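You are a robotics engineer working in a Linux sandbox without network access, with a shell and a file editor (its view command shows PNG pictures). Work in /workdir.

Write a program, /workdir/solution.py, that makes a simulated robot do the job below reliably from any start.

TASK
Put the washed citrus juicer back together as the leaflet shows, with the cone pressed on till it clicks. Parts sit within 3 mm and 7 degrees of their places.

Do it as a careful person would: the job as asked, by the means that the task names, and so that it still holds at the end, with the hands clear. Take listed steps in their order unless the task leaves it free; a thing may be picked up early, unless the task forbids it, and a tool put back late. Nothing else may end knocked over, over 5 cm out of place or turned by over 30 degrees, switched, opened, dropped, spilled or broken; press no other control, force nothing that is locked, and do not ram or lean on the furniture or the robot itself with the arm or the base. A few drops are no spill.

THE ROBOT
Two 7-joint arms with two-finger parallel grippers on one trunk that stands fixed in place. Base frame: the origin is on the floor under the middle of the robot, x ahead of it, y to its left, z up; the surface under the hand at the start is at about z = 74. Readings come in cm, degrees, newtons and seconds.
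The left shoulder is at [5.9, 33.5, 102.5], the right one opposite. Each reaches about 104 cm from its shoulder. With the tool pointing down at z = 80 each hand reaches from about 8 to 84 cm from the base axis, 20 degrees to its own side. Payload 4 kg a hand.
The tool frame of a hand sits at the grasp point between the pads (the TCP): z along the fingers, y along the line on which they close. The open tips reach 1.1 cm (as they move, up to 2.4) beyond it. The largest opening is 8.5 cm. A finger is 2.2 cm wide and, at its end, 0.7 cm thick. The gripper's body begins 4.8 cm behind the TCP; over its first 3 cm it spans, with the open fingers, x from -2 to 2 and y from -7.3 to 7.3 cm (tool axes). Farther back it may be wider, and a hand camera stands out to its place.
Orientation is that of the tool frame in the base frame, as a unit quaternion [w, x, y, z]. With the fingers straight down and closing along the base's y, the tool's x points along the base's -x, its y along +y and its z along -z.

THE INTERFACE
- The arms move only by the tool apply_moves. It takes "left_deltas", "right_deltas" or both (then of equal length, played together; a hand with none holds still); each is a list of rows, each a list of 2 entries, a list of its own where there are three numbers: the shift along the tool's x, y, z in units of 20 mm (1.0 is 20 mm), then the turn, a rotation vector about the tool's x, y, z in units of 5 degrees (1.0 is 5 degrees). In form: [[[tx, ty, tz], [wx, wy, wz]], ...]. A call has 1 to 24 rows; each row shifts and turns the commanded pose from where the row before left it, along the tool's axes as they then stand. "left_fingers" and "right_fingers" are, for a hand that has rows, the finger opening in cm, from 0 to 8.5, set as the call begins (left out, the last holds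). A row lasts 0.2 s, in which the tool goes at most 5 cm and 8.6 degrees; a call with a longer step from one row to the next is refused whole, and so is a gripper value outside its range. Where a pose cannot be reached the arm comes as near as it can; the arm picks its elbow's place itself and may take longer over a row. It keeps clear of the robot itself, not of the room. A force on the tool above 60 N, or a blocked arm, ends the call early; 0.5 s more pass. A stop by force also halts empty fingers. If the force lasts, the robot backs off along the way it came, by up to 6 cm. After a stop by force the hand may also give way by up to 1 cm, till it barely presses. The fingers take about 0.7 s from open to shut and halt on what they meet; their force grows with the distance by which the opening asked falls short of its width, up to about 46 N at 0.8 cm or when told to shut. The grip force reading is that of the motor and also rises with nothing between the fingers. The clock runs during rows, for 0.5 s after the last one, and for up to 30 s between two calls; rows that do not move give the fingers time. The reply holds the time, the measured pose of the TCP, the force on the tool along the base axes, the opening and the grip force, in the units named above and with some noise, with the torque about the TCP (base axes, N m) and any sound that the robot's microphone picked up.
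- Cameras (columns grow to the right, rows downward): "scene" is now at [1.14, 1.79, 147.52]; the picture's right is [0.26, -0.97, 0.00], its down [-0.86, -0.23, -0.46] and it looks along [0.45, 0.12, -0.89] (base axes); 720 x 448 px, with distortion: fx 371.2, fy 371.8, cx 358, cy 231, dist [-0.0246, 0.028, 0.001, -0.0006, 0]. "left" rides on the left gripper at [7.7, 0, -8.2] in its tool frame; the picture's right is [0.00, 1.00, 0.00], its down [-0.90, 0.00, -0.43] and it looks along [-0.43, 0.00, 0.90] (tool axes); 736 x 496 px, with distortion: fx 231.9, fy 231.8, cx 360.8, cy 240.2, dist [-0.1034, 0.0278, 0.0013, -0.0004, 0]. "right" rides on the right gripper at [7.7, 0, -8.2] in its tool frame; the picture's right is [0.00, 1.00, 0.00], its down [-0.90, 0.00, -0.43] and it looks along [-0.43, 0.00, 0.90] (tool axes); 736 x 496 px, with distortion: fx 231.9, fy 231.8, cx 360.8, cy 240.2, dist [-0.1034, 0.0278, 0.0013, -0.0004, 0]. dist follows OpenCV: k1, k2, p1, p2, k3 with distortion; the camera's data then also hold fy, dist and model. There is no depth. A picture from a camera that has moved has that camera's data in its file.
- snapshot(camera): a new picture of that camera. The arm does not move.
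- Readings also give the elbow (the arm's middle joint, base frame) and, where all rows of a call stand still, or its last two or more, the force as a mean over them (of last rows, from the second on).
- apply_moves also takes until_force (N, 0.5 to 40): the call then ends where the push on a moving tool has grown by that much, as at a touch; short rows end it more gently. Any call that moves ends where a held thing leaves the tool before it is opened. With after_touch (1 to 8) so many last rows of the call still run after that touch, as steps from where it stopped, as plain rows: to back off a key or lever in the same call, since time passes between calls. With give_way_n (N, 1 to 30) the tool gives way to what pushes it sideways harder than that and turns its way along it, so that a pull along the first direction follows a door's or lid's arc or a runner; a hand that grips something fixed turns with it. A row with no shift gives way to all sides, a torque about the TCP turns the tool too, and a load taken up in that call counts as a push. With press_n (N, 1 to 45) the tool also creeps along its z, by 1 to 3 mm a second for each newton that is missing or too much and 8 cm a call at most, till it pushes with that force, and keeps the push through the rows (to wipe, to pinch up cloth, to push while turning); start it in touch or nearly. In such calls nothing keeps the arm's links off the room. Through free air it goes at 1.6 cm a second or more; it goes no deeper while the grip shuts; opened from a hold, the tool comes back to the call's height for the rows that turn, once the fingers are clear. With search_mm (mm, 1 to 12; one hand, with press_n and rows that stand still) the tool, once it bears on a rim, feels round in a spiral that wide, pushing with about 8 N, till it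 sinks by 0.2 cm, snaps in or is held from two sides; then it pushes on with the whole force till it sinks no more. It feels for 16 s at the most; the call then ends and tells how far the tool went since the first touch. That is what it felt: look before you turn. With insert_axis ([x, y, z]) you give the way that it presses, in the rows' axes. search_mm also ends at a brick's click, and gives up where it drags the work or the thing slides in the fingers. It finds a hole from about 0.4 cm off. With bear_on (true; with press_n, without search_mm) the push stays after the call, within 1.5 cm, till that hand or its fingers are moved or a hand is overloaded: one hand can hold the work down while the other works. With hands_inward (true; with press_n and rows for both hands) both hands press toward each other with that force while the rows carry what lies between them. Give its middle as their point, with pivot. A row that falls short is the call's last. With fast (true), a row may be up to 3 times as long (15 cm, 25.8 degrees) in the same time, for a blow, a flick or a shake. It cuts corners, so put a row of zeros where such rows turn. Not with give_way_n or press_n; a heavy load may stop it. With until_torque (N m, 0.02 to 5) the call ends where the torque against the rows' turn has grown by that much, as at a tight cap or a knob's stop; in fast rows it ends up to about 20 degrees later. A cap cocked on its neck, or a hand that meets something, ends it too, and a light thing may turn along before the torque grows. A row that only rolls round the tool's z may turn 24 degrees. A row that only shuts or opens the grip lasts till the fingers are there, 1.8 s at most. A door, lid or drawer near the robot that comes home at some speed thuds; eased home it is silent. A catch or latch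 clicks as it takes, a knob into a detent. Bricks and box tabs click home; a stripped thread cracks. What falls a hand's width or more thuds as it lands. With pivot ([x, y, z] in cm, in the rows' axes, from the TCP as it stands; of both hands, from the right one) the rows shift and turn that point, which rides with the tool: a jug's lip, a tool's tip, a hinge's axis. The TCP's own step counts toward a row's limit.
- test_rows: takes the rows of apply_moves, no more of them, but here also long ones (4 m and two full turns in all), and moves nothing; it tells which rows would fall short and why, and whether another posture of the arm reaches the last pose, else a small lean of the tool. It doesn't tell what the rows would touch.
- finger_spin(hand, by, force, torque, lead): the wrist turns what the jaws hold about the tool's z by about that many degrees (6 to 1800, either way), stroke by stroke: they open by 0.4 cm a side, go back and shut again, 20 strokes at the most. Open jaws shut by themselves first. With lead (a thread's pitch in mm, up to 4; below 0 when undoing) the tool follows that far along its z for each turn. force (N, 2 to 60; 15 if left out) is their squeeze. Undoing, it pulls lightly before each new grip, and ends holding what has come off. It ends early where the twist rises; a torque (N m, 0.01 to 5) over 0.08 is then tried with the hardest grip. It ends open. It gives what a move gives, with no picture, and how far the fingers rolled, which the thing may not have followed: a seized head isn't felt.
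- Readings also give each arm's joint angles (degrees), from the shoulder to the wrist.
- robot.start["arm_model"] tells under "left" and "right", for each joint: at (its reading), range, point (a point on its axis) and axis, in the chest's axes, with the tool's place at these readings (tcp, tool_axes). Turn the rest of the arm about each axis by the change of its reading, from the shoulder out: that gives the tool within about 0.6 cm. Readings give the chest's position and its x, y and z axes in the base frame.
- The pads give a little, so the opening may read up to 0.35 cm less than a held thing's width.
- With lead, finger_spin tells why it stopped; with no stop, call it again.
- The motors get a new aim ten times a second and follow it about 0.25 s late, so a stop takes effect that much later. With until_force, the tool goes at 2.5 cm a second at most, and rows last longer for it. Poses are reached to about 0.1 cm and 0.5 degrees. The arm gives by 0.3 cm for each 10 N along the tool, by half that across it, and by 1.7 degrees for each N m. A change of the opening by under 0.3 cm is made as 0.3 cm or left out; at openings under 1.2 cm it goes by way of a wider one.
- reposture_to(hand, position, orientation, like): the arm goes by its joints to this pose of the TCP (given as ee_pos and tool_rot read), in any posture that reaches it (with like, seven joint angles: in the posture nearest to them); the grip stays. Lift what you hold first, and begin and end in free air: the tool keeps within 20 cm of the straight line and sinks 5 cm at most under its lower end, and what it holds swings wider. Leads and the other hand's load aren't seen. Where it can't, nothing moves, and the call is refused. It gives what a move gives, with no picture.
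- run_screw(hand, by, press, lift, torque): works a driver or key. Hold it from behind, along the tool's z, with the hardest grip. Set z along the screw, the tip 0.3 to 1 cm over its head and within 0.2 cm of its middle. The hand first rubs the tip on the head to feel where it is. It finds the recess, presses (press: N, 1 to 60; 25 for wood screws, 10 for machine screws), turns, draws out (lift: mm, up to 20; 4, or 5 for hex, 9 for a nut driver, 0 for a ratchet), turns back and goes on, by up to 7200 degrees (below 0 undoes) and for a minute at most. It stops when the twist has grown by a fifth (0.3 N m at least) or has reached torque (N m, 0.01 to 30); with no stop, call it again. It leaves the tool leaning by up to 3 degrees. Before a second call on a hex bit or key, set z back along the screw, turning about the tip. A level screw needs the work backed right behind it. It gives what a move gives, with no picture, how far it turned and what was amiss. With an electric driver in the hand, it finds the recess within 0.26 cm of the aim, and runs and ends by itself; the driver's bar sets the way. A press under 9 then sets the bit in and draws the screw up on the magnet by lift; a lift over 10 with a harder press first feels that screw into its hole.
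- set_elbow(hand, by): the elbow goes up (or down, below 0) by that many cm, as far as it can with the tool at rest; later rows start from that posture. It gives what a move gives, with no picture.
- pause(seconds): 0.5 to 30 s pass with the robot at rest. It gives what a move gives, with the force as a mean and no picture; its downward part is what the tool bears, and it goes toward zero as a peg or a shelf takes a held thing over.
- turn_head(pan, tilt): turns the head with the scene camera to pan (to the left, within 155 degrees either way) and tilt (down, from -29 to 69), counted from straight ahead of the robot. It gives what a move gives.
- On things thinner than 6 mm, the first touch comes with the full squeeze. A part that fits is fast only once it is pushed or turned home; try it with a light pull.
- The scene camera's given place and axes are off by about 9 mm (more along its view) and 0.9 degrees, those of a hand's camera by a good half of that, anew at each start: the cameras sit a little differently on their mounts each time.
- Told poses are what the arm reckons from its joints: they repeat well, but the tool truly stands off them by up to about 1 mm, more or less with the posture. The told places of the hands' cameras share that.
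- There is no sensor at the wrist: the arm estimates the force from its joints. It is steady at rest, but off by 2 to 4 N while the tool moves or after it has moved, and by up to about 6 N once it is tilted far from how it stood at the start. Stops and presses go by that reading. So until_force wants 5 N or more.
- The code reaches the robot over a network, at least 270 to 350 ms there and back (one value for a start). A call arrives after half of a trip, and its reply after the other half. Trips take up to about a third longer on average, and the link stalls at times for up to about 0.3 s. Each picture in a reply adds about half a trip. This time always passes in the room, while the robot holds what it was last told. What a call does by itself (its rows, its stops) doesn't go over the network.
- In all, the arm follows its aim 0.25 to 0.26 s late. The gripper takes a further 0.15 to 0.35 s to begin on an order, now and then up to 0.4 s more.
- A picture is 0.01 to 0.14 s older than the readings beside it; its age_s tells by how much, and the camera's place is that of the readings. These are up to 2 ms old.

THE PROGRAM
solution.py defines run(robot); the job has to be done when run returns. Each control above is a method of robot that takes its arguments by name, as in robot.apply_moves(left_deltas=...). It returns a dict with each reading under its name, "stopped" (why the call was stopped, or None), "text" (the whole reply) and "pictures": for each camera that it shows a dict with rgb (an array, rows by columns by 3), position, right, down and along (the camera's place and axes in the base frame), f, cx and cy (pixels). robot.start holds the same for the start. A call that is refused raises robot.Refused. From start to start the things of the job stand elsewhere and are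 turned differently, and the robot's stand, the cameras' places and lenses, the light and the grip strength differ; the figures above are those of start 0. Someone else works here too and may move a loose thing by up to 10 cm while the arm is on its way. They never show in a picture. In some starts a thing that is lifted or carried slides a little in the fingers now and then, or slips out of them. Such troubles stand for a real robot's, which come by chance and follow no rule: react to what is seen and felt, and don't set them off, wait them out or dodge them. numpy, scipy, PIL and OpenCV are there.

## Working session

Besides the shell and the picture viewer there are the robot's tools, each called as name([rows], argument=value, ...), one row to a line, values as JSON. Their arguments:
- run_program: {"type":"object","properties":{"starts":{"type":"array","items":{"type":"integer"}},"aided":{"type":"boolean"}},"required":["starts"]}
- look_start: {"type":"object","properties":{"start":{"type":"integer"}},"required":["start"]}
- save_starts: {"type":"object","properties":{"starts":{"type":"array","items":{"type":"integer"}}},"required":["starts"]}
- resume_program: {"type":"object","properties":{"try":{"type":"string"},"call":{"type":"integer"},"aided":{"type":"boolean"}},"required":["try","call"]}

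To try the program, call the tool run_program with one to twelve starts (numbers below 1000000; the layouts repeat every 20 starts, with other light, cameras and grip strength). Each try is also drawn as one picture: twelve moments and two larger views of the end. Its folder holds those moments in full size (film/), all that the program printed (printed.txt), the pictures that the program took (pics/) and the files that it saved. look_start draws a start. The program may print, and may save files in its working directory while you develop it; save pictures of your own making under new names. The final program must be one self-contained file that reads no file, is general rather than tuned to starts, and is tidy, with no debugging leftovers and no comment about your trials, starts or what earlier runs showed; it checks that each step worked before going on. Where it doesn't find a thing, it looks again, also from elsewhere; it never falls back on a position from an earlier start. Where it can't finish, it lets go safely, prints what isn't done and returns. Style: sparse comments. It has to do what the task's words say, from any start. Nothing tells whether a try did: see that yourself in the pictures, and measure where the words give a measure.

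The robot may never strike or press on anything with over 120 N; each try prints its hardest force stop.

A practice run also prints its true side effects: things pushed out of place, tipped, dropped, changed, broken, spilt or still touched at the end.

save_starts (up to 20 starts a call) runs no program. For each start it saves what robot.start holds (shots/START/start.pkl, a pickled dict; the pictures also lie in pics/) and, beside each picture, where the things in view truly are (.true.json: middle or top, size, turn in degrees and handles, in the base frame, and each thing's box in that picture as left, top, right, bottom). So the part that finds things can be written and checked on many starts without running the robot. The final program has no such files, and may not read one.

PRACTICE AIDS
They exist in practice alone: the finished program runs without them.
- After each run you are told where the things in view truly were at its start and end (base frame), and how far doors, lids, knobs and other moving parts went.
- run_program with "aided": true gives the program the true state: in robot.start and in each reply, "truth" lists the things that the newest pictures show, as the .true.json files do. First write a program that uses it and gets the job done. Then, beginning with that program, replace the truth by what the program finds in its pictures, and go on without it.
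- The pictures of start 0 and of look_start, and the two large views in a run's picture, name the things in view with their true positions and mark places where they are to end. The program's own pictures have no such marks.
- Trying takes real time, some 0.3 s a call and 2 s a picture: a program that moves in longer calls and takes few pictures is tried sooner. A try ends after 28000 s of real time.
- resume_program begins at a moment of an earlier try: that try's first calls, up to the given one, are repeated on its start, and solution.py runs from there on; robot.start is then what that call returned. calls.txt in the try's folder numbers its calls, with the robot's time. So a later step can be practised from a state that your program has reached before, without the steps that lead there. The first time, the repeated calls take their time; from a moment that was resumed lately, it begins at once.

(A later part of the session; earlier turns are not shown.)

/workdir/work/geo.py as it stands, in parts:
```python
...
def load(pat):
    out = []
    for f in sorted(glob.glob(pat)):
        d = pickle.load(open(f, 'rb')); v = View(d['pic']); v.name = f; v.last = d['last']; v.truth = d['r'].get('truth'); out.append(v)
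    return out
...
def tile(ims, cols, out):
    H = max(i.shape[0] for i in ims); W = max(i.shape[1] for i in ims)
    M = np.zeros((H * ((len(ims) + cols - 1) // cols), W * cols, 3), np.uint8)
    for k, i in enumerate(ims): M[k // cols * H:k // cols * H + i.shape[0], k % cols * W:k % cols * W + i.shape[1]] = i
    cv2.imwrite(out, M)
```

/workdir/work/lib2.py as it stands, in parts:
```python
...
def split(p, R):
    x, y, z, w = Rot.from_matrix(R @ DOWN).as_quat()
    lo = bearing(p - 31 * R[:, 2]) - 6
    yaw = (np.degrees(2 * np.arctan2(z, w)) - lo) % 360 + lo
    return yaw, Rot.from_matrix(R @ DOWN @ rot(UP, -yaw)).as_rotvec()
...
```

```bash
cd /workdir; ls; ls work; cat work/lib2.py; cat work/e8.py
```

```text
pics
runs
shots
solution.py
start0
work
a.png
b.png
c.png
c1.py
c2.py
c3.py
cal0.npy
crop.py
e1.py
e2.py
e3.py
e4.py
e5.py
e6.py
e7.py
e8.py
geo.py
lib0.py
lib1.py
lib2.py
m0.png
m1.png
m2.png
m3.png
m4.png
mont.py
summ.py
import numpy as np, cv2, pickle
from scipy.spatial.transform import Rotation as Rot
DOWN = np.diag([-1.0, 1.0, -1.0]); UP = np.array([0, 0, 1.0])
SH = np.array([5.9, 33.5, 102.5])
def rot(axis, deg): return Rot.from_rotvec(np.radians(deg) * np.asarray(axis, float)).as_matrix()
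def tool(yaw, pitch=0.0): return rot(UP, yaw) @ rot([0, 1, 0], pitch) @ DOWN
def qmat(q): return Rot.from_quat([q[1], q[2], q[3], q[0]]).as_matrix()
def bearing(p): return np.degrees(np.arctan2(p[1] - SH[1], p[0] - SH[0]))
def split(p, R):
    x, y, z, w = Rot.from_matrix(R @ DOWN).as_quat()
    lo = bearing(p - 31 * R[:, 2]) - 6
    yaw = (np.degrees(2 * np.arctan2(z, w)) - lo) % 360 + lo
    return yaw, Rot.from_matrix(R @ DOWN @ rot(UP, -yaw)).as_rotvec()
Z = [[0.0, 0.0, 0.0], [0.0, 0.0, 0.0]]
def short(r, h='left'):
    return f"t {r['t']} p {r[h+'_ee_pos']} F {r[h+'_wrist_force']} op {r[h+'_opening']} gf {r[h+'_grasp_force']}" + (f" STOP {r['stopped'][28:70]}" if r['stopped'] else '') + ''.join(f' | {k}: {v}' for k, v in r.items() if not k.startswith(('left', 'right', 'chest', 'head', 'stopped')) and k not in ('t', 'text', 'truth', 'pictures', 'stopped'))
class Bot:
    def __init__(s, robot):
        s.r = robot; s.last = robot.start; s.n = 0; s.T = {}
        s.cmd = {h: s.pose(h) for h in ('left', 'right')}; s.upd(robot.start); s.yaw = 0.0
    def upd(s, r):
        for t in r.get('truth') or []: s.T[t['name']] = t
        if r.get('heard'): print('   HEARD', r['heard'])
    def tr(s, name):
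        return [t for k, t in s.T.items() if name in k][0]
    def ts(s, *names):
        return ' ; '.join(f"{n} {s.tr(n)['centre']} yaw {s.tr(n)['yaw']} tilt {s.tr(n)['tilt']} z {s.tr(n)['foot_top_z'][0]}" for n in names)
    def pose(s, h='left'):
        return np.array(s.last[h + '_ee_pos'], float), qmat(s.last[h + '_tool_rot'])
    def call(s, rows, fingers=None, h='left', **kw):
        a = {h + '_deltas': rows}
        if fingers is not None: a[h + '_fingers'] = fingers
        s.last = s.r.apply_moves(**a, **kw); s.upd(s.last)
        if s.last['stopped']: s.cmd[h] = s.pose(h)
        return s.last
    def go(s, p, R=None, fingers=None, step=4.0, h='left', turn=8.0, **kw):
        p0, R0 = s.cmd[h]
        R = R0 if R is None else R
        p = np.array(p, float)
        y0, s0 = split(p0, R0); y1, s1 = split(p, R)
        y0 += 360 * round((s.yaw - y0) / 360)
        if h == 'right': y1 = y0
        n = int(np.ceil(max(1e-6, np.linalg.norm(p - p0) / step, (abs(y1 - y0) + np.degrees(np.linalg.norm(s1 - s0))) / turn)))
        rows = []; Ra = R0
        for i in range(1, n + 1):
            f = i / n
            Rb = Rot.from_rotvec(s0 + f * (s1 - s0)).as_matrix() @ tool(y0 + f * (y1 - y0))
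            rows.append([list(map(float, Ra.T @ (p - p0) / n / 2)), list(map(float, np.degrees(Rot.from_matrix(Ra.T @ Rb).as_rotvec()) / 5))]); Ra = Rb
        s.cmd[h] = (p, R)
        for i in range(0, len(rows), 24):
            r = s.call(rows[i:i + 24], fingers, h, **kw)
            if r['stopped']: break
        if h == 'left': s.yaw = split(*s.pose())[0]
        e = s.pose(h)[0] - p
        if np.linalg.norm(e) > 0.25 and not r['stopped'] and not kw:
            if np.linalg.norm(e) > 0.8: print('   short by', np.round(e, 2), r[h + '_joint angles'])
            s.cmd[h] = s.pose(h)
        return r
    def snap(s, cam='left', tag=''):
        r = s.r.snapshot(camera=cam); s.upd(r)
        pic = r['pictures'][cam]
        s.n += 1
        d = {k: v for k, v in r.items() if k != 'pictures'}
        pickle.dump(dict(pic=pic, r=d, cam=cam, last={k: v for k, v in s.last.items() if k != 'pictures'}), open(f'snap_{s.n:02d}_{tag}.pkl', 'wb'))
        return r
def xy(b, name):
    t = b.tr(name); c = np.array(t['centre'][:2])
    if name == 'jug':
        c = c - 1.45 * np.array([np.cos(np.radians(t['yaw'])), np.sin(np.radians(t['yaw']))])
    return c
def over(b, name, z, R, fingers=None, off=(0, 0), tag='', **kw):
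    for i in range(3):
        c = xy(b, name)
        r = b.go(np.r_[c + off, z], R, fingers, **kw); b.snap('left', name + tag)
        if r['stopped']: print('   ', short(r)); break
        if np.linalg.norm(xy(b, name) - c) < 0.3: break
        print('   MOVED', name, c, xy(b, name))
    return xy(b, name)
def inhand(b, name):
    p, R = b.pose(); t = b.tr(name)
    v = R.T @ (np.r_[xy(b, name), t['centre'][2]] - p)
    return v
def log(b, name, tag):
    print(f'  {name} {tag}: inhand', np.round(inhand(b, name), 2), 'tilt', b.tr(name)['tilt'], 'yaw', b.tr(name)['yaw'], short(b.last)[:140])
def away(b, c, others):
    best = None
    for yaw in np.arange(30, 300, 10) + bearing(c):
        R = tool(yaw); pts = [c + R[:2, 0] * 9, c + R[:2, 1] * 7, c - R[:2, 1] * 7]
        m = min(np.linalg.norm(q - xy(b, o)) - r for q in pts for o, r in others)
        sc = min(m, 5) - 0.15 * max(q[0] - c[0] for q in pts) - 0.1 * max(q[1] - c[1] for q in pts)
        if best is None or sc > best[0]: best = sc, yaw
    return best[1]
SPEC = dict(drive=(4.0, 80.5, 91.0, 88.8, 86.2), jug=(4.6, 79.6, 96.5, 96.3, 85.8), strainer=(2.5, 78.3, 95.0, 94.8, 89.8), cone=(7.3, 76.4, 93.0, 92.5, 89.1), cover=(5.0, 82.0, 101.5, 101.3, 95.0))
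def do(b, name):
    op, zg, zc, zh, zs = SPEC[name]
    for attempt in range(3):
        c = xy(b, name); off = np.zeros(2)
        if b.tr(name)['tilt'] > 8 or abs(b.tr(name)['foot_top_z'][0] - 74.2) > 0.5:
            print('BADPOSE', b.ts(name)); b.go(np.r_[c, 104]); b.snap('left', 'bad'); b.snap('scene', 'bad'); return False
        R = tool(bearing(c) + 110)
        if name == 'cone': R = tool(away(b, c, [('motor', 7.5), ('cover', 6.5)]))
        if name == 'cover': R = tool(bearing(c) + 180, 20 if np.linalg.norm(c - SH[:2]) > 60 else 0)
        if name == 'strainer':
            d = c - xy(b, 'motor'); d = d / np.linalg.norm(d) * 0.7 + [-1, 0]; d /= np.linalg.norm(d); off = 6.85 * d
            yaw = np.degrees(np.arctan2(d[1], d[0])) + 90
            R = tool(yaw) if 40 < (yaw - bearing(c)) % 360 < 220 else tool(yaw + 180)
        b.go(np.r_[b.pose()[0][:2], max(zc, b.pose()[0][2])])
        over(b, name, max(zc, 95), R, op, off, 'high')
        c = over(b, name, zg + 6, R, op, off, 'low')
        c = over(b, name, zg + 0.01, R, op, off, 'at', step=1, until_force=8)
        b.call([Z], 0.0); log(b, name, 'grip')
        b.go(np.r_[c + off, zc], step=2); b.snap('left', name + 'lift'); log(b, name, 'lift')
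        def lost(): return b.last['left_grasp_force'] < 38 or np.linalg.norm(inhand(b, name)) > 10 or (b.last['stopped'] and 'left the tool' in b.last['stopped'])
        if not lost():
            m = xy(b, 'motor')
            if name == 'cover': R = tool(bearing(m) + 180, 20 if np.linalg.norm(c - SH[:2]) > 60 else 0)
            if name == 'drive': R = rot(UP, (b.tr('motor')['yaw'] - b.tr('drive')['yaw'] + 30) % 60 - 30) @ R
            if name == 'jug': R = rot(UP, np.clip((-90 - b.tr('jug')['yaw'] + 180) % 360 - 180, -60, 180)) @ R
            over(b, 'motor', zc, R, None, -(R @ inhand(b, name))[:2], '_' + name, step=2); log(b, name, 'carried')
        if not lost():
            over(b, 'motor', zh, R, None, -(R @ inhand(b, name))[:2], '_' + name + '2', step=2); log(b, name, 'hover')
        if lost():
            b.last = b.r.pause(seconds=2); b.upd(b.last); b.call([Z], op); b.snap('scene', 'lost'); b.snap('left', 'lost'); print('LOST', b.ts(name)); b.cmd['left'] = b.pose()
            continue
        p = b.cmd['left'][0]
        b.go(np.r_[p[:2], zs - 1.2], until_force=7, step=0.5); b.snap('left', name + 'in'); log(b, name, 'in')
        b.call([Z], op if name != 'strainer' else 1.6); b.go(np.r_[p[:2], zs + 5], step=2); b.snap('left', name + 'done')
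        if name == 'cone':
            b.go(np.r_[p[:2], 95.5], fingers=0); b.go(np.r_[p[:2], 93], until_force=7, step=0.5); print('  top', short(b.last))
            p, R = b.pose()
            for dz in (0.6, 1.0, 1.4, 1.8, 2.2):
                b.go(p - [0, 0, dz], step=0.15, give_way_n=30) if 0 else b.call([[[0, 0, (0.6 if dz == 0.6 else 0.4) / 8], [0, 0, 0]]] * 4)
                print('  press', short(b.last))
                if b.last.get('heard') or b.last['left_wrist_force'][2] > 45: break
            b.cmd['left'] = (p - [0, 0, dz], R)
            b.go(p + [0, 0, 4]); b.snap('left', 'pressed')
        print('DONE', name, 'rel', np.round(xy(b, name) - xy(b, 'motor'), 2), b.ts(name), 'baseyaw', b.tr('motor')['yaw'])
        return True
def run(robot):
    b = Bot(robot)
    b.go([36, -48, 110], h='right')
    for yaw, d, z in [(40, 1, 90), (130, 4, 87), (220, -3, 92), (300, 2, 88)]:
        c = xy(b, 'motor'); R = tool(bearing(c) + yaw)
        b.go(np.r_[c - d * R[:2, 0], z], R); b.snap('left', 'cal')
        if np.linalg.norm(xy(b, 'motor') - c) > 0.3: print('   MOVED base', c, xy(b, 'motor'))
    for name in SPEC:
        if not do(b, name): break
    b.go(np.r_[b.pose()[0][:2], 106]); b.snap('left', 'end'); b.snap('scene', 'end')
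```

```bash
cd /workdir; cat work/geo.py; cat work/c1.py; cat work/crop.py; cat work/mont.py; ls runs; ls runs/010_start1 runs/010_start2
```

```text
import numpy as np, cv2, pickle, glob
from scipy.spatial.transform import Rotation as Rot
from scipy.ndimage import map_coordinates, gaussian_filter1d
from scipy.optimize import least_squares
class View:
    def __init__(s, pic, cal=None):
        s.rgb = np.asarray(pic['rgb']).astype(np.float32)
        R = np.array([pic['right'], pic['down'], pic['along']], float).T
        u, _, vt = np.linalg.svd(R); s.R0 = u @ vt
        s.p0 = np.array(pic['position'], float)
        s.f = np.array([pic['f'], pic['fy']]); s.c = np.array([pic['cx'], pic['cy']]); s.d = np.array(pic['dist'], float)
        s.cal = np.zeros(6) if cal is None else cal
    def pose(s, cal=None):
        cal = s.cal if cal is None else cal
        return s.p0 + s.R0 @ cal[:3], s.R0 @ Rot.from_rotvec(np.radians(cal[3:6])).as_matrix()
    def proj(s, P, cal=None):
        p, R = s.pose(cal)
        q = (np.asarray(P, float) - p) @ R
        x, y = q[..., 0] / q[..., 2], q[..., 1] / q[..., 2]
        k1, k2, p1, p2, k3 = s.d; r2 = x * x + y * y
        g = 1 + r2 * (k1 + r2 * (k2 + r2 * k3))
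        return np.stack([x * g + 2 * p1 * x * y + p2 * (r2 + 2 * x * x), y * g + p1 * (r2 + 2 * y * y) + 2 * p2 * x * y], -1) * s.f + s.c
    def ray(s, uv):
        K = np.array([[s.f[0], 0, s.c[0]], [0, s.f[1], s.c[1]], [0, 0, 1]])
        xy = cv2.undistortPointsIter(np.array(uv, float).reshape(-1, 1, 2), K, s.d, None, None, (3, 30, 1e-7)).reshape(-1, 2)
        p, R = s.pose()
        return np.c_[xy, np.ones(len(xy))] @ R.T
    def onz(s, uv, z):
        d = s.ray(uv); p, _ = s.pose()
        return p + d * ((z - p[2]) / d[:, 2])[:, None]
def load(pat):
    out = []
    for f in sorted(glob.glob(pat)):
        d = pickle.load(open(f, 'rb')); v = View(d['pic']); v.name = f; v.last = d['last']; v.truth = d['r'].get('truth'); out.append(v)
    return out
def circ(c, r, z, n=90, a=None):
    a = np.arange(n) * 2 * np.pi / n if a is None else a
    return np.c_[c[0] + r * np.cos(a), c[1] + r * np.sin(a), np.full(len(a), z)]
def sample(img, uv):
    return map_coordinates(img, [uv[..., 1], uv[..., 0]], order=1, mode='nearest')
def find_edges(img, uv, nrm, w, pol, thr=2.0):
    t = np.arange(-w - 1, w + 1.01, 0.25)
    pr = sample(img, uv[:, None] + t[None, :, None] * nrm[:, None])
    g = gaussian_filter1d(pr, 2.0, axis=1, order=1) * 4
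    g = g * pol if pol else np.abs(g)
    k = np.argmax(g[:, 4:-4], 1) + 4; i = np.arange(len(k))
    a, b, c = g[i, k - 1], g[i, k], g[i, k + 1]
    ok = (b > thr) & (b >= a) & (b >= c)
    off = t[k] + 0.25 * np.clip(0.5 * (a - c) / np.minimum(a - 2 * b + c, -1e-6), -1, 1)
    H, W = img.shape
    ok &= (uv[:, 0] > 5) & (uv[:, 0] < W - 5) & (uv[:, 1] > 5) & (uv[:, 1] < H - 5)
    return off, ok, b
def normals(uv):
    t = np.roll(uv, -1, 0) - np.roll(uv, 1, 0); n = np.c_[t[:, 1], -t[:, 0]]; n /= np.linalg.norm(n, axis=1)[:, None]
    return n * np.sign(((uv - uv.mean(0)) * n).sum())
def overlay(v, curves, S=4, box=None, g=0.7, size=None):
    im = (255 * (v.rgb / 255) ** g).astype(np.uint8)[..., ::-1]
    im = cv2.resize(im, None, fx=S, fy=S, interpolation=cv2.INTER_CUBIC)
    cols = [(0, 255, 0), (255, 0, 0), (0, 0, 255), (255, 255, 0), (255, 0, 255), (0, 255, 255)]
    al = []
    for k, P in enumerate(curves):
        uv = v.proj(P) if P.shape[1] == 3 else P; al.append(uv)
        for u in uv:
            if np.all(np.abs(u) < 2000): cv2.circle(im, tuple(np.round(((u + .5) * S - .5) * 16).astype(int)), 20, cols[k % 6], -1, cv2.LINE_AA, 4)
    if box is None:
        al = np.vstack(al); c = (al.max(0) + al.min(0)) / 2; h = (al.max(0) - al.min(0)).max() / 2 + 10; box = (c[0], c[1], h)
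    x, y, h = [int(a * S) for a in box]; B = 2000
    im = cv2.copyMakeBorder(im, B, B, B, B, 0)[B + y - h:B + y + h, B + x - h:B + x + h]
    return cv2.resize(im, (size, size), interpolation=cv2.INTER_AREA) if size else im
def tile(ims, cols, out):
    H = max(i.shape[0] for i in ims); W = max(i.shape[1] for i in ims)
    M = np.zeros((H * ((len(ims) + cols - 1) // cols), W * cols, 3), np.uint8)
    for k, i in enumerate(ims): M[k // cols * H:k // cols * H + i.shape[0], k % cols * W:k % cols * W + i.shape[1]] = i
    cv2.imwrite(out, M)
import sys; sys.path.insert(0,'work')
from geo import *
np.set_printoptions(precision=3,suppress=True,linewidth=150)
B=load('runs/006_start0/snap_0[1-8]*.pkl'); S=load('runs/006_start0/snap_1[5-7]*.pkl')
def yel(v): return v.rgb[...,0]*1.5-v.rgb[...,2]*1.0
def ora(v): return v.rgb[...,0]-v.rgb[...,2]
def gray(v): return v.rgb.mean(2)
# params: cal6, base xy, str xy, rimr, rimz, bossr, strr, holer, holez
x=np.r_[np.zeros(6),46.3,17.5,43,37.1,7.1,80.8,1.1,6.95,1.05,74.3]
def curves(x):
    out=[]
    for v in B:
        az=np.arctan2(*(x[6:8]-v.p0[:2])[::-1]); d=np.linalg.norm(x[6:8]-v.p0[:2])
        out.append((v,circ(x[6:8],x[10],x[11],120),gray,-1,np.cos(np.arange(120)*np.pi/60-az)>-0.5,1))
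        out.append((v,circ(x[6:8],x[12],81.8,40),gray,1,np.cos(np.arange(40)*np.pi/20-az)>(0.1 if d>1 else -2),0.5))
    for v in S:
        az=np.arctan2(*(x[8:10]-v.p0[:2])[::-1])
        out.append((v,circ(x[8:10],x[13],77,120),ora,-1,np.cos(np.arange(120)*np.pi/60-az)>-0.5,1))
        out.append((v,circ(x[8:10],x[14],x[15],40),ora,1,np.cos(np.arange(40)*np.pi/20-az)<0,0.5))
    return out
for w in [14,10,6,4,2,2,2]:
    obs=[]
    for v,P,ch,pol,m,_ in curves(x):
        uv=v.proj(P,x[:6]); n=normals(uv); off,ok,s=find_edges(ch(v),uv,n,w,pol)
        obs.append((uv+off[:,None]*n,n,ok&m&(sample(gray(v),uv+4*n)>25)))
    def res(x): return np.concatenate([((c[0].proj(c[1],x[:6])-o[0])*o[1]).sum(1)[o[2]] for c,o in zip(curves(x),obs)])
    r=least_squares(res,x,loss='cauchy',f_scale=w/4); x=r.x
    print(w,x,np.median(np.abs(r.fun)))
np.save('work/cal0.npy',x[:6])
for v in B+S: v.cal=x[:6]
tile([overlay(v,[circ(x[6:8],x[10],x[11]),circ(x[6:8],x[12],81.8,20)],size=500) for v in B[1:8:3]],3,'work/a.png')
import sys,cv2,numpy as np
# out cols size gamma  file:cx,cy,half ...
out=sys.argv[1]; cols=int(sys.argv[2]); S=int(sys.argv[3]); g=float(sys.argv[4]); ims=[]
import glob
for a in sys.argv[5:]:
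    f,c=a.split(':'); f=sorted(glob.glob(f))[0]; cx,cy,h=map(int,c.split(','))
    im=cv2.copyMakeBorder(cv2.imread(f),300,300,300,300,0)[300+cy-h:300+cy+h,300+cx-h:300+cx+h]
    im=(255*(cv2.resize(im,(S,S),interpolation=cv2.INTER_CUBIC)/255.)**g).astype(np.uint8)
    cv2.putText(im,f.split('/')[-1][:-4],(4,14),0,0.5,(0,255,255),1); ims.append(im)
M=np.zeros((S*((len(ims)+cols-1)//cols),S*cols,3),np.uint8)
for k,i in enumerate(ims): M[k//cols*S:k//cols*S+S,k%cols*S:k%cols*S+S]=i
cv2.imwrite(out,M)
import sys,cv2,numpy as np
out=sys.argv[1]; cols=int(sys.argv[2]); sc=float(sys.argv[3]); fs=sys.argv[4:]
ims=[]
for f in fs:
    rot=f.endswith('@'); f=f.rstrip('@')
    im=cv2.imread(f)
    if rot: im=im[::-1,::-1].copy()
    im=cv2.resize(im,None,fx=sc,fy=sc,interpolation=cv2.INTER_CUBIC if sc>1 else cv2.INTER_AREA)
    cv2.putText(im,f.split('/')[-1][:-4],(4,14),0,0.5,(0,255,255),1)
    ims.append(im)
H=max(i.shape[0] for i in ims);W=max(i.shape[1] for i in ims)
M=np.zeros((H*((len(ims)+cols-1)//cols),W*cols,3),np.uint8)
for k,i in enumerate(ims): M[k//cols*H:k//cols*H+i.shape[0],k%cols*W:k%cols*W+i.shape[1]]=i
cv2.imwrite(out,M)
002_start0
003_start2
004_start0
005_start0
006_start0
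007_start0
008_start0
009_start0
010_start1
010_start2
010_start3
010_start4
runs/010_start1:
calls.txt
film
film.png
pics
printed.txt
snap_01_cal.pkl
snap_02_cal.pkl
snap_03_cal.pkl
snap_04_cal.pkl
snap_05_drivehigh.pkl
snap_06_drivelow.pkl
snap_07_driveat.pkl
snap_08_drivelift.pkl
snap_09_lost.pkl
snap_10_lost.pkl
snap_11_drivehigh.pkl
snap_12_drivelow.pkl
snap_13_driveat.pkl
snap_14_drivelift.pkl
snap_15_lost.pkl
snap_16_lost.pkl
snap_17_drivehigh.pkl
snap_18_drivelow.pkl
snap_19_driveat.pkl
snap_20_drivelift.pkl
snap_21_lost.pkl
snap_22_lost.pkl
snap_23_end.pkl
snap_24_end.pkl
solution.py

runs/010_start2:
calls.txt
film
film.png
pics
printed.txt
snap_01_cal.pkl
snap_02_cal.pkl
snap_03_cal.pkl
snap_04_cal.pkl
snap_05_drivehigh.pkl
snap_06_drivelow.pkl
snap_07_driveat.pkl
snap_08_drivelift.pkl
snap_09_motor_drive.pkl
snap_10_motor_drive2.pkl
snap_11_drivein.pkl
snap_12_drivedone.pkl
snap_13_jughigh.pkl
snap_14_juglow.pkl
snap_15_jugat.pkl
snap_16_juglift.pkl
snap_17_motor_jug.pkl
snap_18_motor_jug2.pkl
snap_19_jugin.pkl
snap_20_jugdone.pkl
snap_21_strainerhigh.pkl
snap_22_strainerlow.pkl
snap_23_strainerat.pkl
snap_24_strainerlift.pkl
snap_25_motor_strainer.pkl
snap_26_motor_strainer2.pkl
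snap_27_strainerin.pkl
snap_28_strainerdone.pkl
snap_29_conehigh.pkl
snap_30_conelow.pkl
snap_31_coneat.pkl
snap_32_conelift.pkl
snap_33_motor_cone.pkl
snap_34_motor_cone2.pkl
snap_35_conein.pkl
snap_36_conedone.pkl
snap_37_pressed.pkl
snap_38_coverhigh.pkl
snap_39_coverlow.pkl
snap_40_coverat.pkl
snap_41_coverlift.pkl
snap_42_motor_cover.pkl
snap_43_motor_cover2.pkl
snap_44_coverin.pkl
snap_45_coverdone.pkl
snap_46_end.pkl
snap_47_end.pkl
solution.py
```

```bash
cd /workdir; ls shots/3 shots/3/pics; python work/mont.py work/a.png 3 0.85 shots/{0,1,2,3,4,5,6,7,8}/pics/*scene.png; python work/mont.py work/b.png 3 0.85 shots/{0,1,2,3,4,5,6,7,8}/pics/*left.png; cat shots/3/pics/*scene.true.json | head -c 2500
```

```text
shots/3:
pics
start.pkl

shots/3/pics:
000_left.json
000_left.png
000_left.true.json
000_right.json
000_right.png
000_right.true.json
000_scene.json
000_scene.png
000_scene.true.json
{"time_s": 0.0, "things": [{"name": "juicer motor base", "centre": [55.2, 9.0, 77.9], "size": [14.4, 14.4, 7.8], "yaw": 106.0, "tilt": 0, "foot_top_z": [74.0, 81.8], "box": [302, 163, 361, 224]}, {"name": "drive spindle", "centre": [37.7, 22.7, 78.8], "size": [1.7, 1.7, 8.8], "yaw": -101.0, "tilt": 0, "foot_top_z": [74.4, 83.2], "box": [259, 239, 271, 259]}, {"name": "juice jug", "centre": [36.5, 5.9, 77.4], "size": [18.9, 13.5, 6.8], "yaw": 91.0, "tilt": 0, "foot_top_z": [74.0, 80.8], "box": [298, 228, 383, 293]}, {"name": "pulp strainer", "centre": [56.6, 34.3, 75.5], "size": [13.9, 13.9, 3.0], "yaw": -62.0, "tilt": 0, "foot_top_z": [74.0, 77.0], "box": [208, 166, 264, 215]}, {"name": "dust cover", "centre": [51.6, -14.8, 77.8], "size": [13.0, 13.0, 7.7], "yaw": 72.0, "tilt": 0, "foot_top_z": [74.0, 81.7], "box": [399, 185, 455, 238]}, {"name": "reamer cone", "centre": [38.7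, 36.5, 76.6], "size": [5.4, 5.4, 5.2], "yaw": 93.0, "tilt": 0, "foot_top_z": [74.0, 79.2], "box": [198, 239, 225, 265]}, {"name": "spindle holder", "centre": [37.7, 22.7, 75.0], "size": [5.6, 5.6, 2.0], "yaw": -101.0, "tilt": 0, "foot_top_z": [74.0, 76.0], "box": [252, 245, 285, 273]}, {"name": "ice pack", "centre": [39.5, -46.5, 75.1], "size": [4.2, 9.4, 2.2], "yaw": -90.0, "tilt": 0, "foot_top_z": [74.0, 76.2], "box": [551, 242, 582, 282]}, {"name": "short divider", "centre": [52.3, -55.0, 77.4], "size": [7.9, 0.3, 4.8], "yaw": -90.0, "tilt": 0, "foot_top_z": [75.0, 79.8], "box": [571, 206, 611, 218]}, {"name": "long divider", "centre": [56.4, -55.0, 77.4], "size": [11.1, 0.9, 4.8], "yaw": -90.0, "tilt": 0, "foot_top_z": [75.0, 79.8], "box": [560, 191, 612, 205]}, {"name": "peg rack", "centre": [54.5, -55.0, 75.5], "size": [12.4, 9.0, 3.0], "yaw": -90.0, "tilt": 0, "foot_top_z": [74.0, 77.0], "box": [552, 195, 613, 227]}, {"name": "dressing pot", "centre": [40.5, -56.0, 76.0], "size": [3.8, 3.8, 4.0], "yaw": -90.0, "tilt": 0, "foot_top_z": [74.0, 78.0], "box": [594, 246, 623, 268]}]}
```

View /workdir/work/a.png

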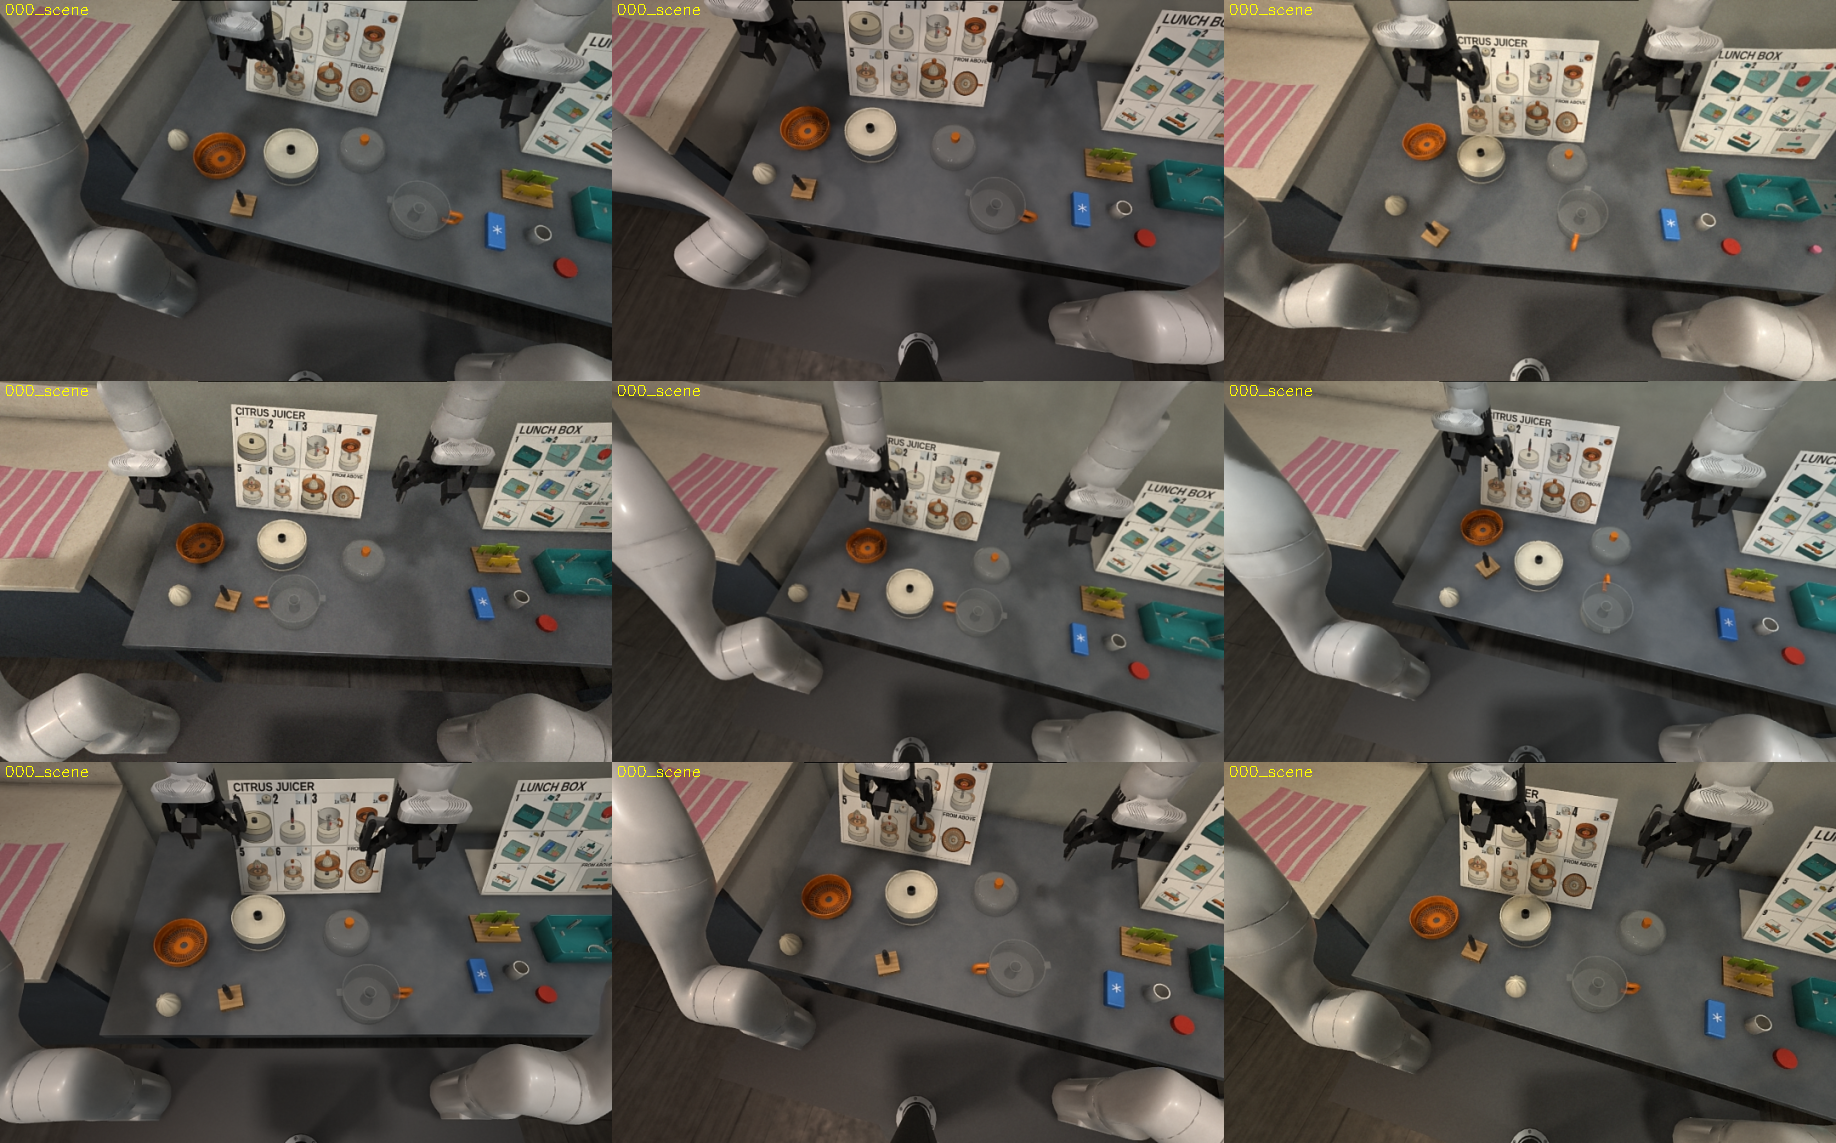

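View /workdir/work/b.png

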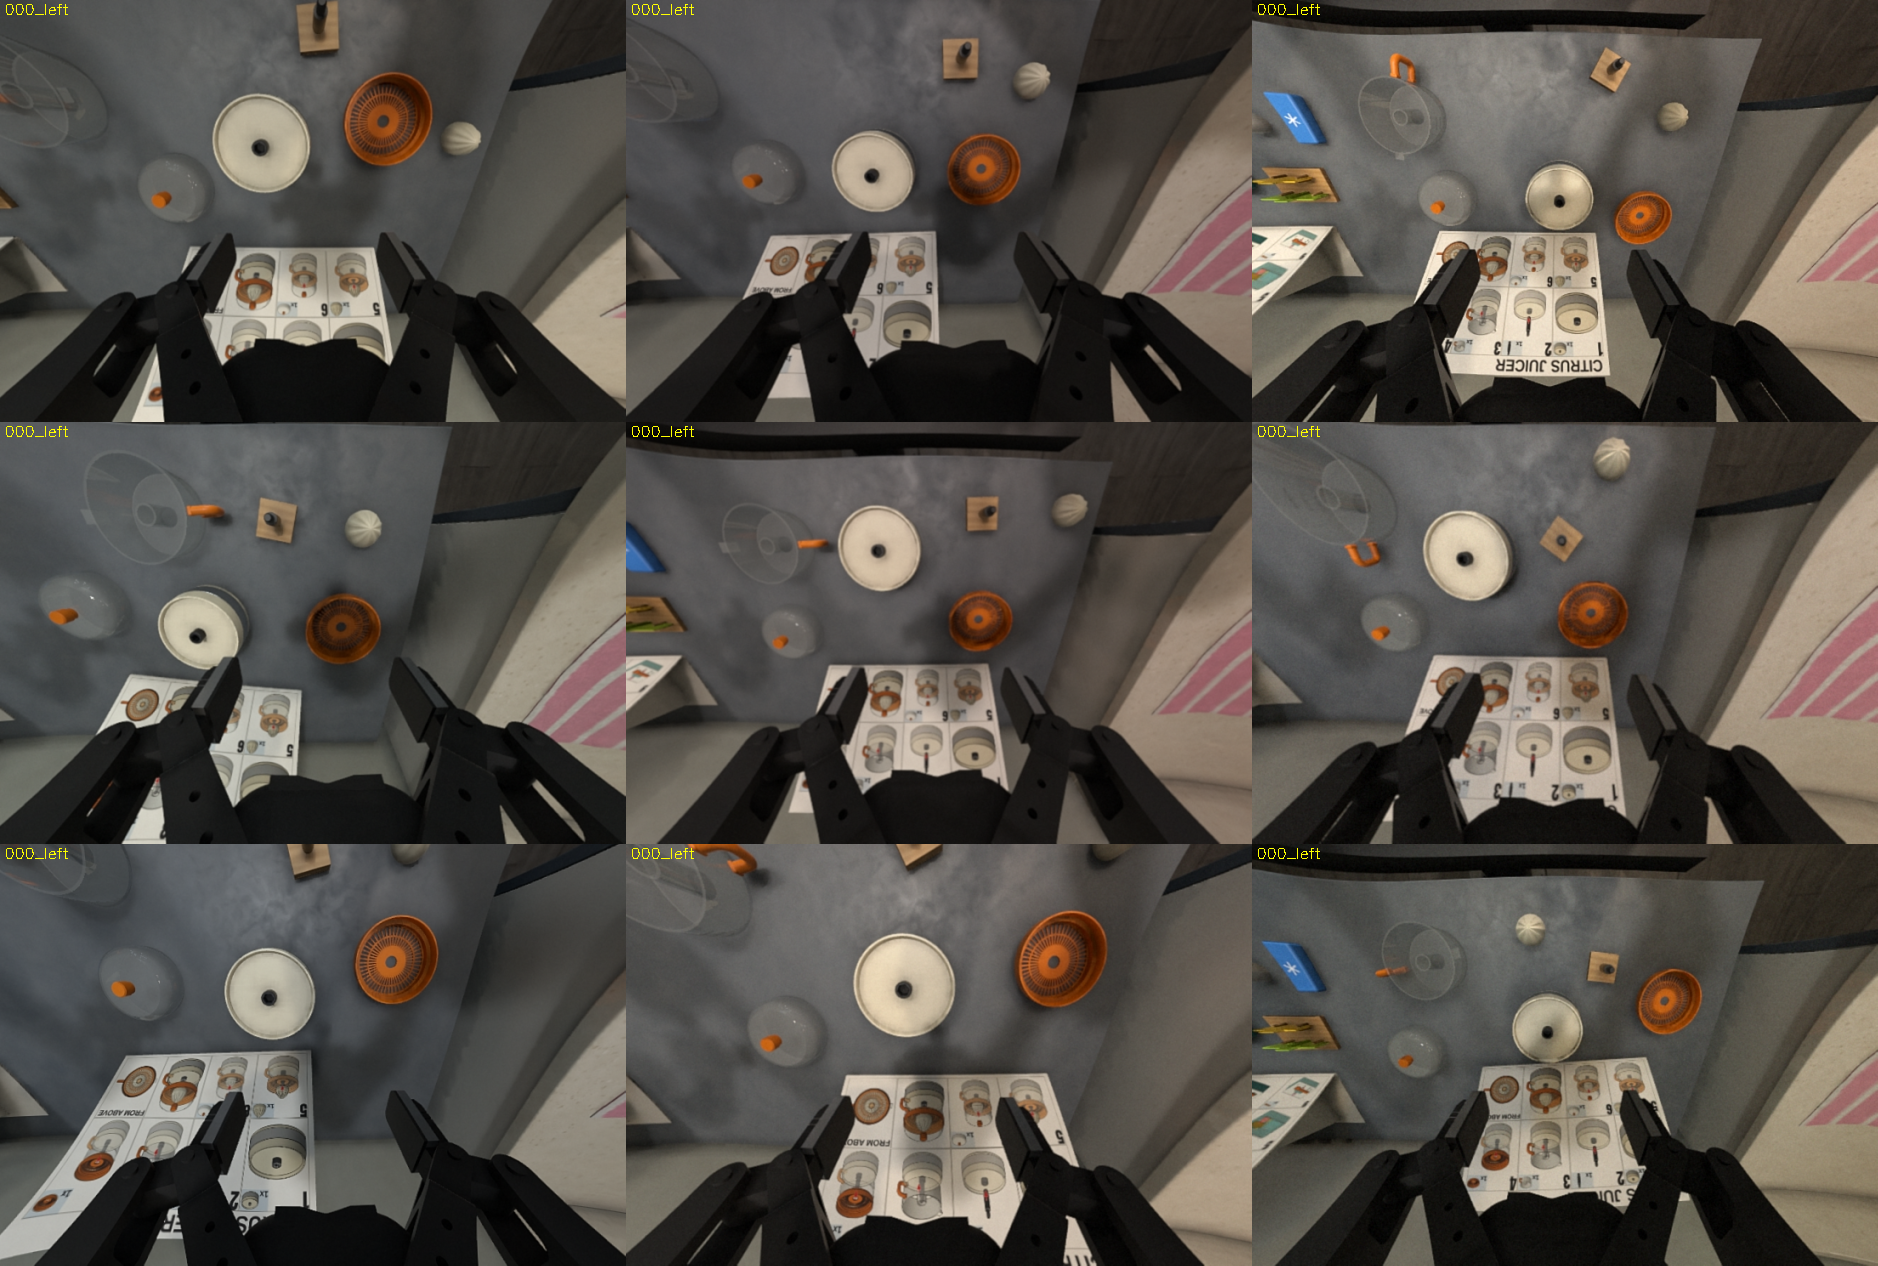

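```bash
cd /workdir; cat > work/show.py <<'EOF'
import sys; sys.path.insert(0,'work')
from geo import *
out,cols,sc=sys.argv[1],int(sys.argv[2]),float(sys.argv[3]); ims=[]
for pat in sys.argv[4:]:
    for v in load(pat):
        im=(255*(v.rgb/255)**0.8).astype(np.uint8)[...,::-1]
        im=cv2.resize(im,None,fx=sc,fy=sc,interpolation=cv2.INTER_AREA if sc<1 else cv2.INTER_CUBIC)
        cv2.putText(im,v.name.split('/')[-2][-8:]+' '+v.name.split('/')[-1][5:-4],(4,14),0,0.5,(0,255,255),1); ims.append(im)
tile(ims,cols,out)
EOF
python work/show.py work/a.png 4 0.66 'runs/010_start2/snap_0[5-9]*' 'runs/010_start2/snap_1*' 'runs/010_start2/snap_2[0-4]*'; python work/show.py work/b.png 4 0.66  'runs/010_start2/snap_2[5-9]*' 'runs/010_start2/snap_3*' 'runs/010_start2/snap_4[0-5]*'
```

```text
(no output)
```

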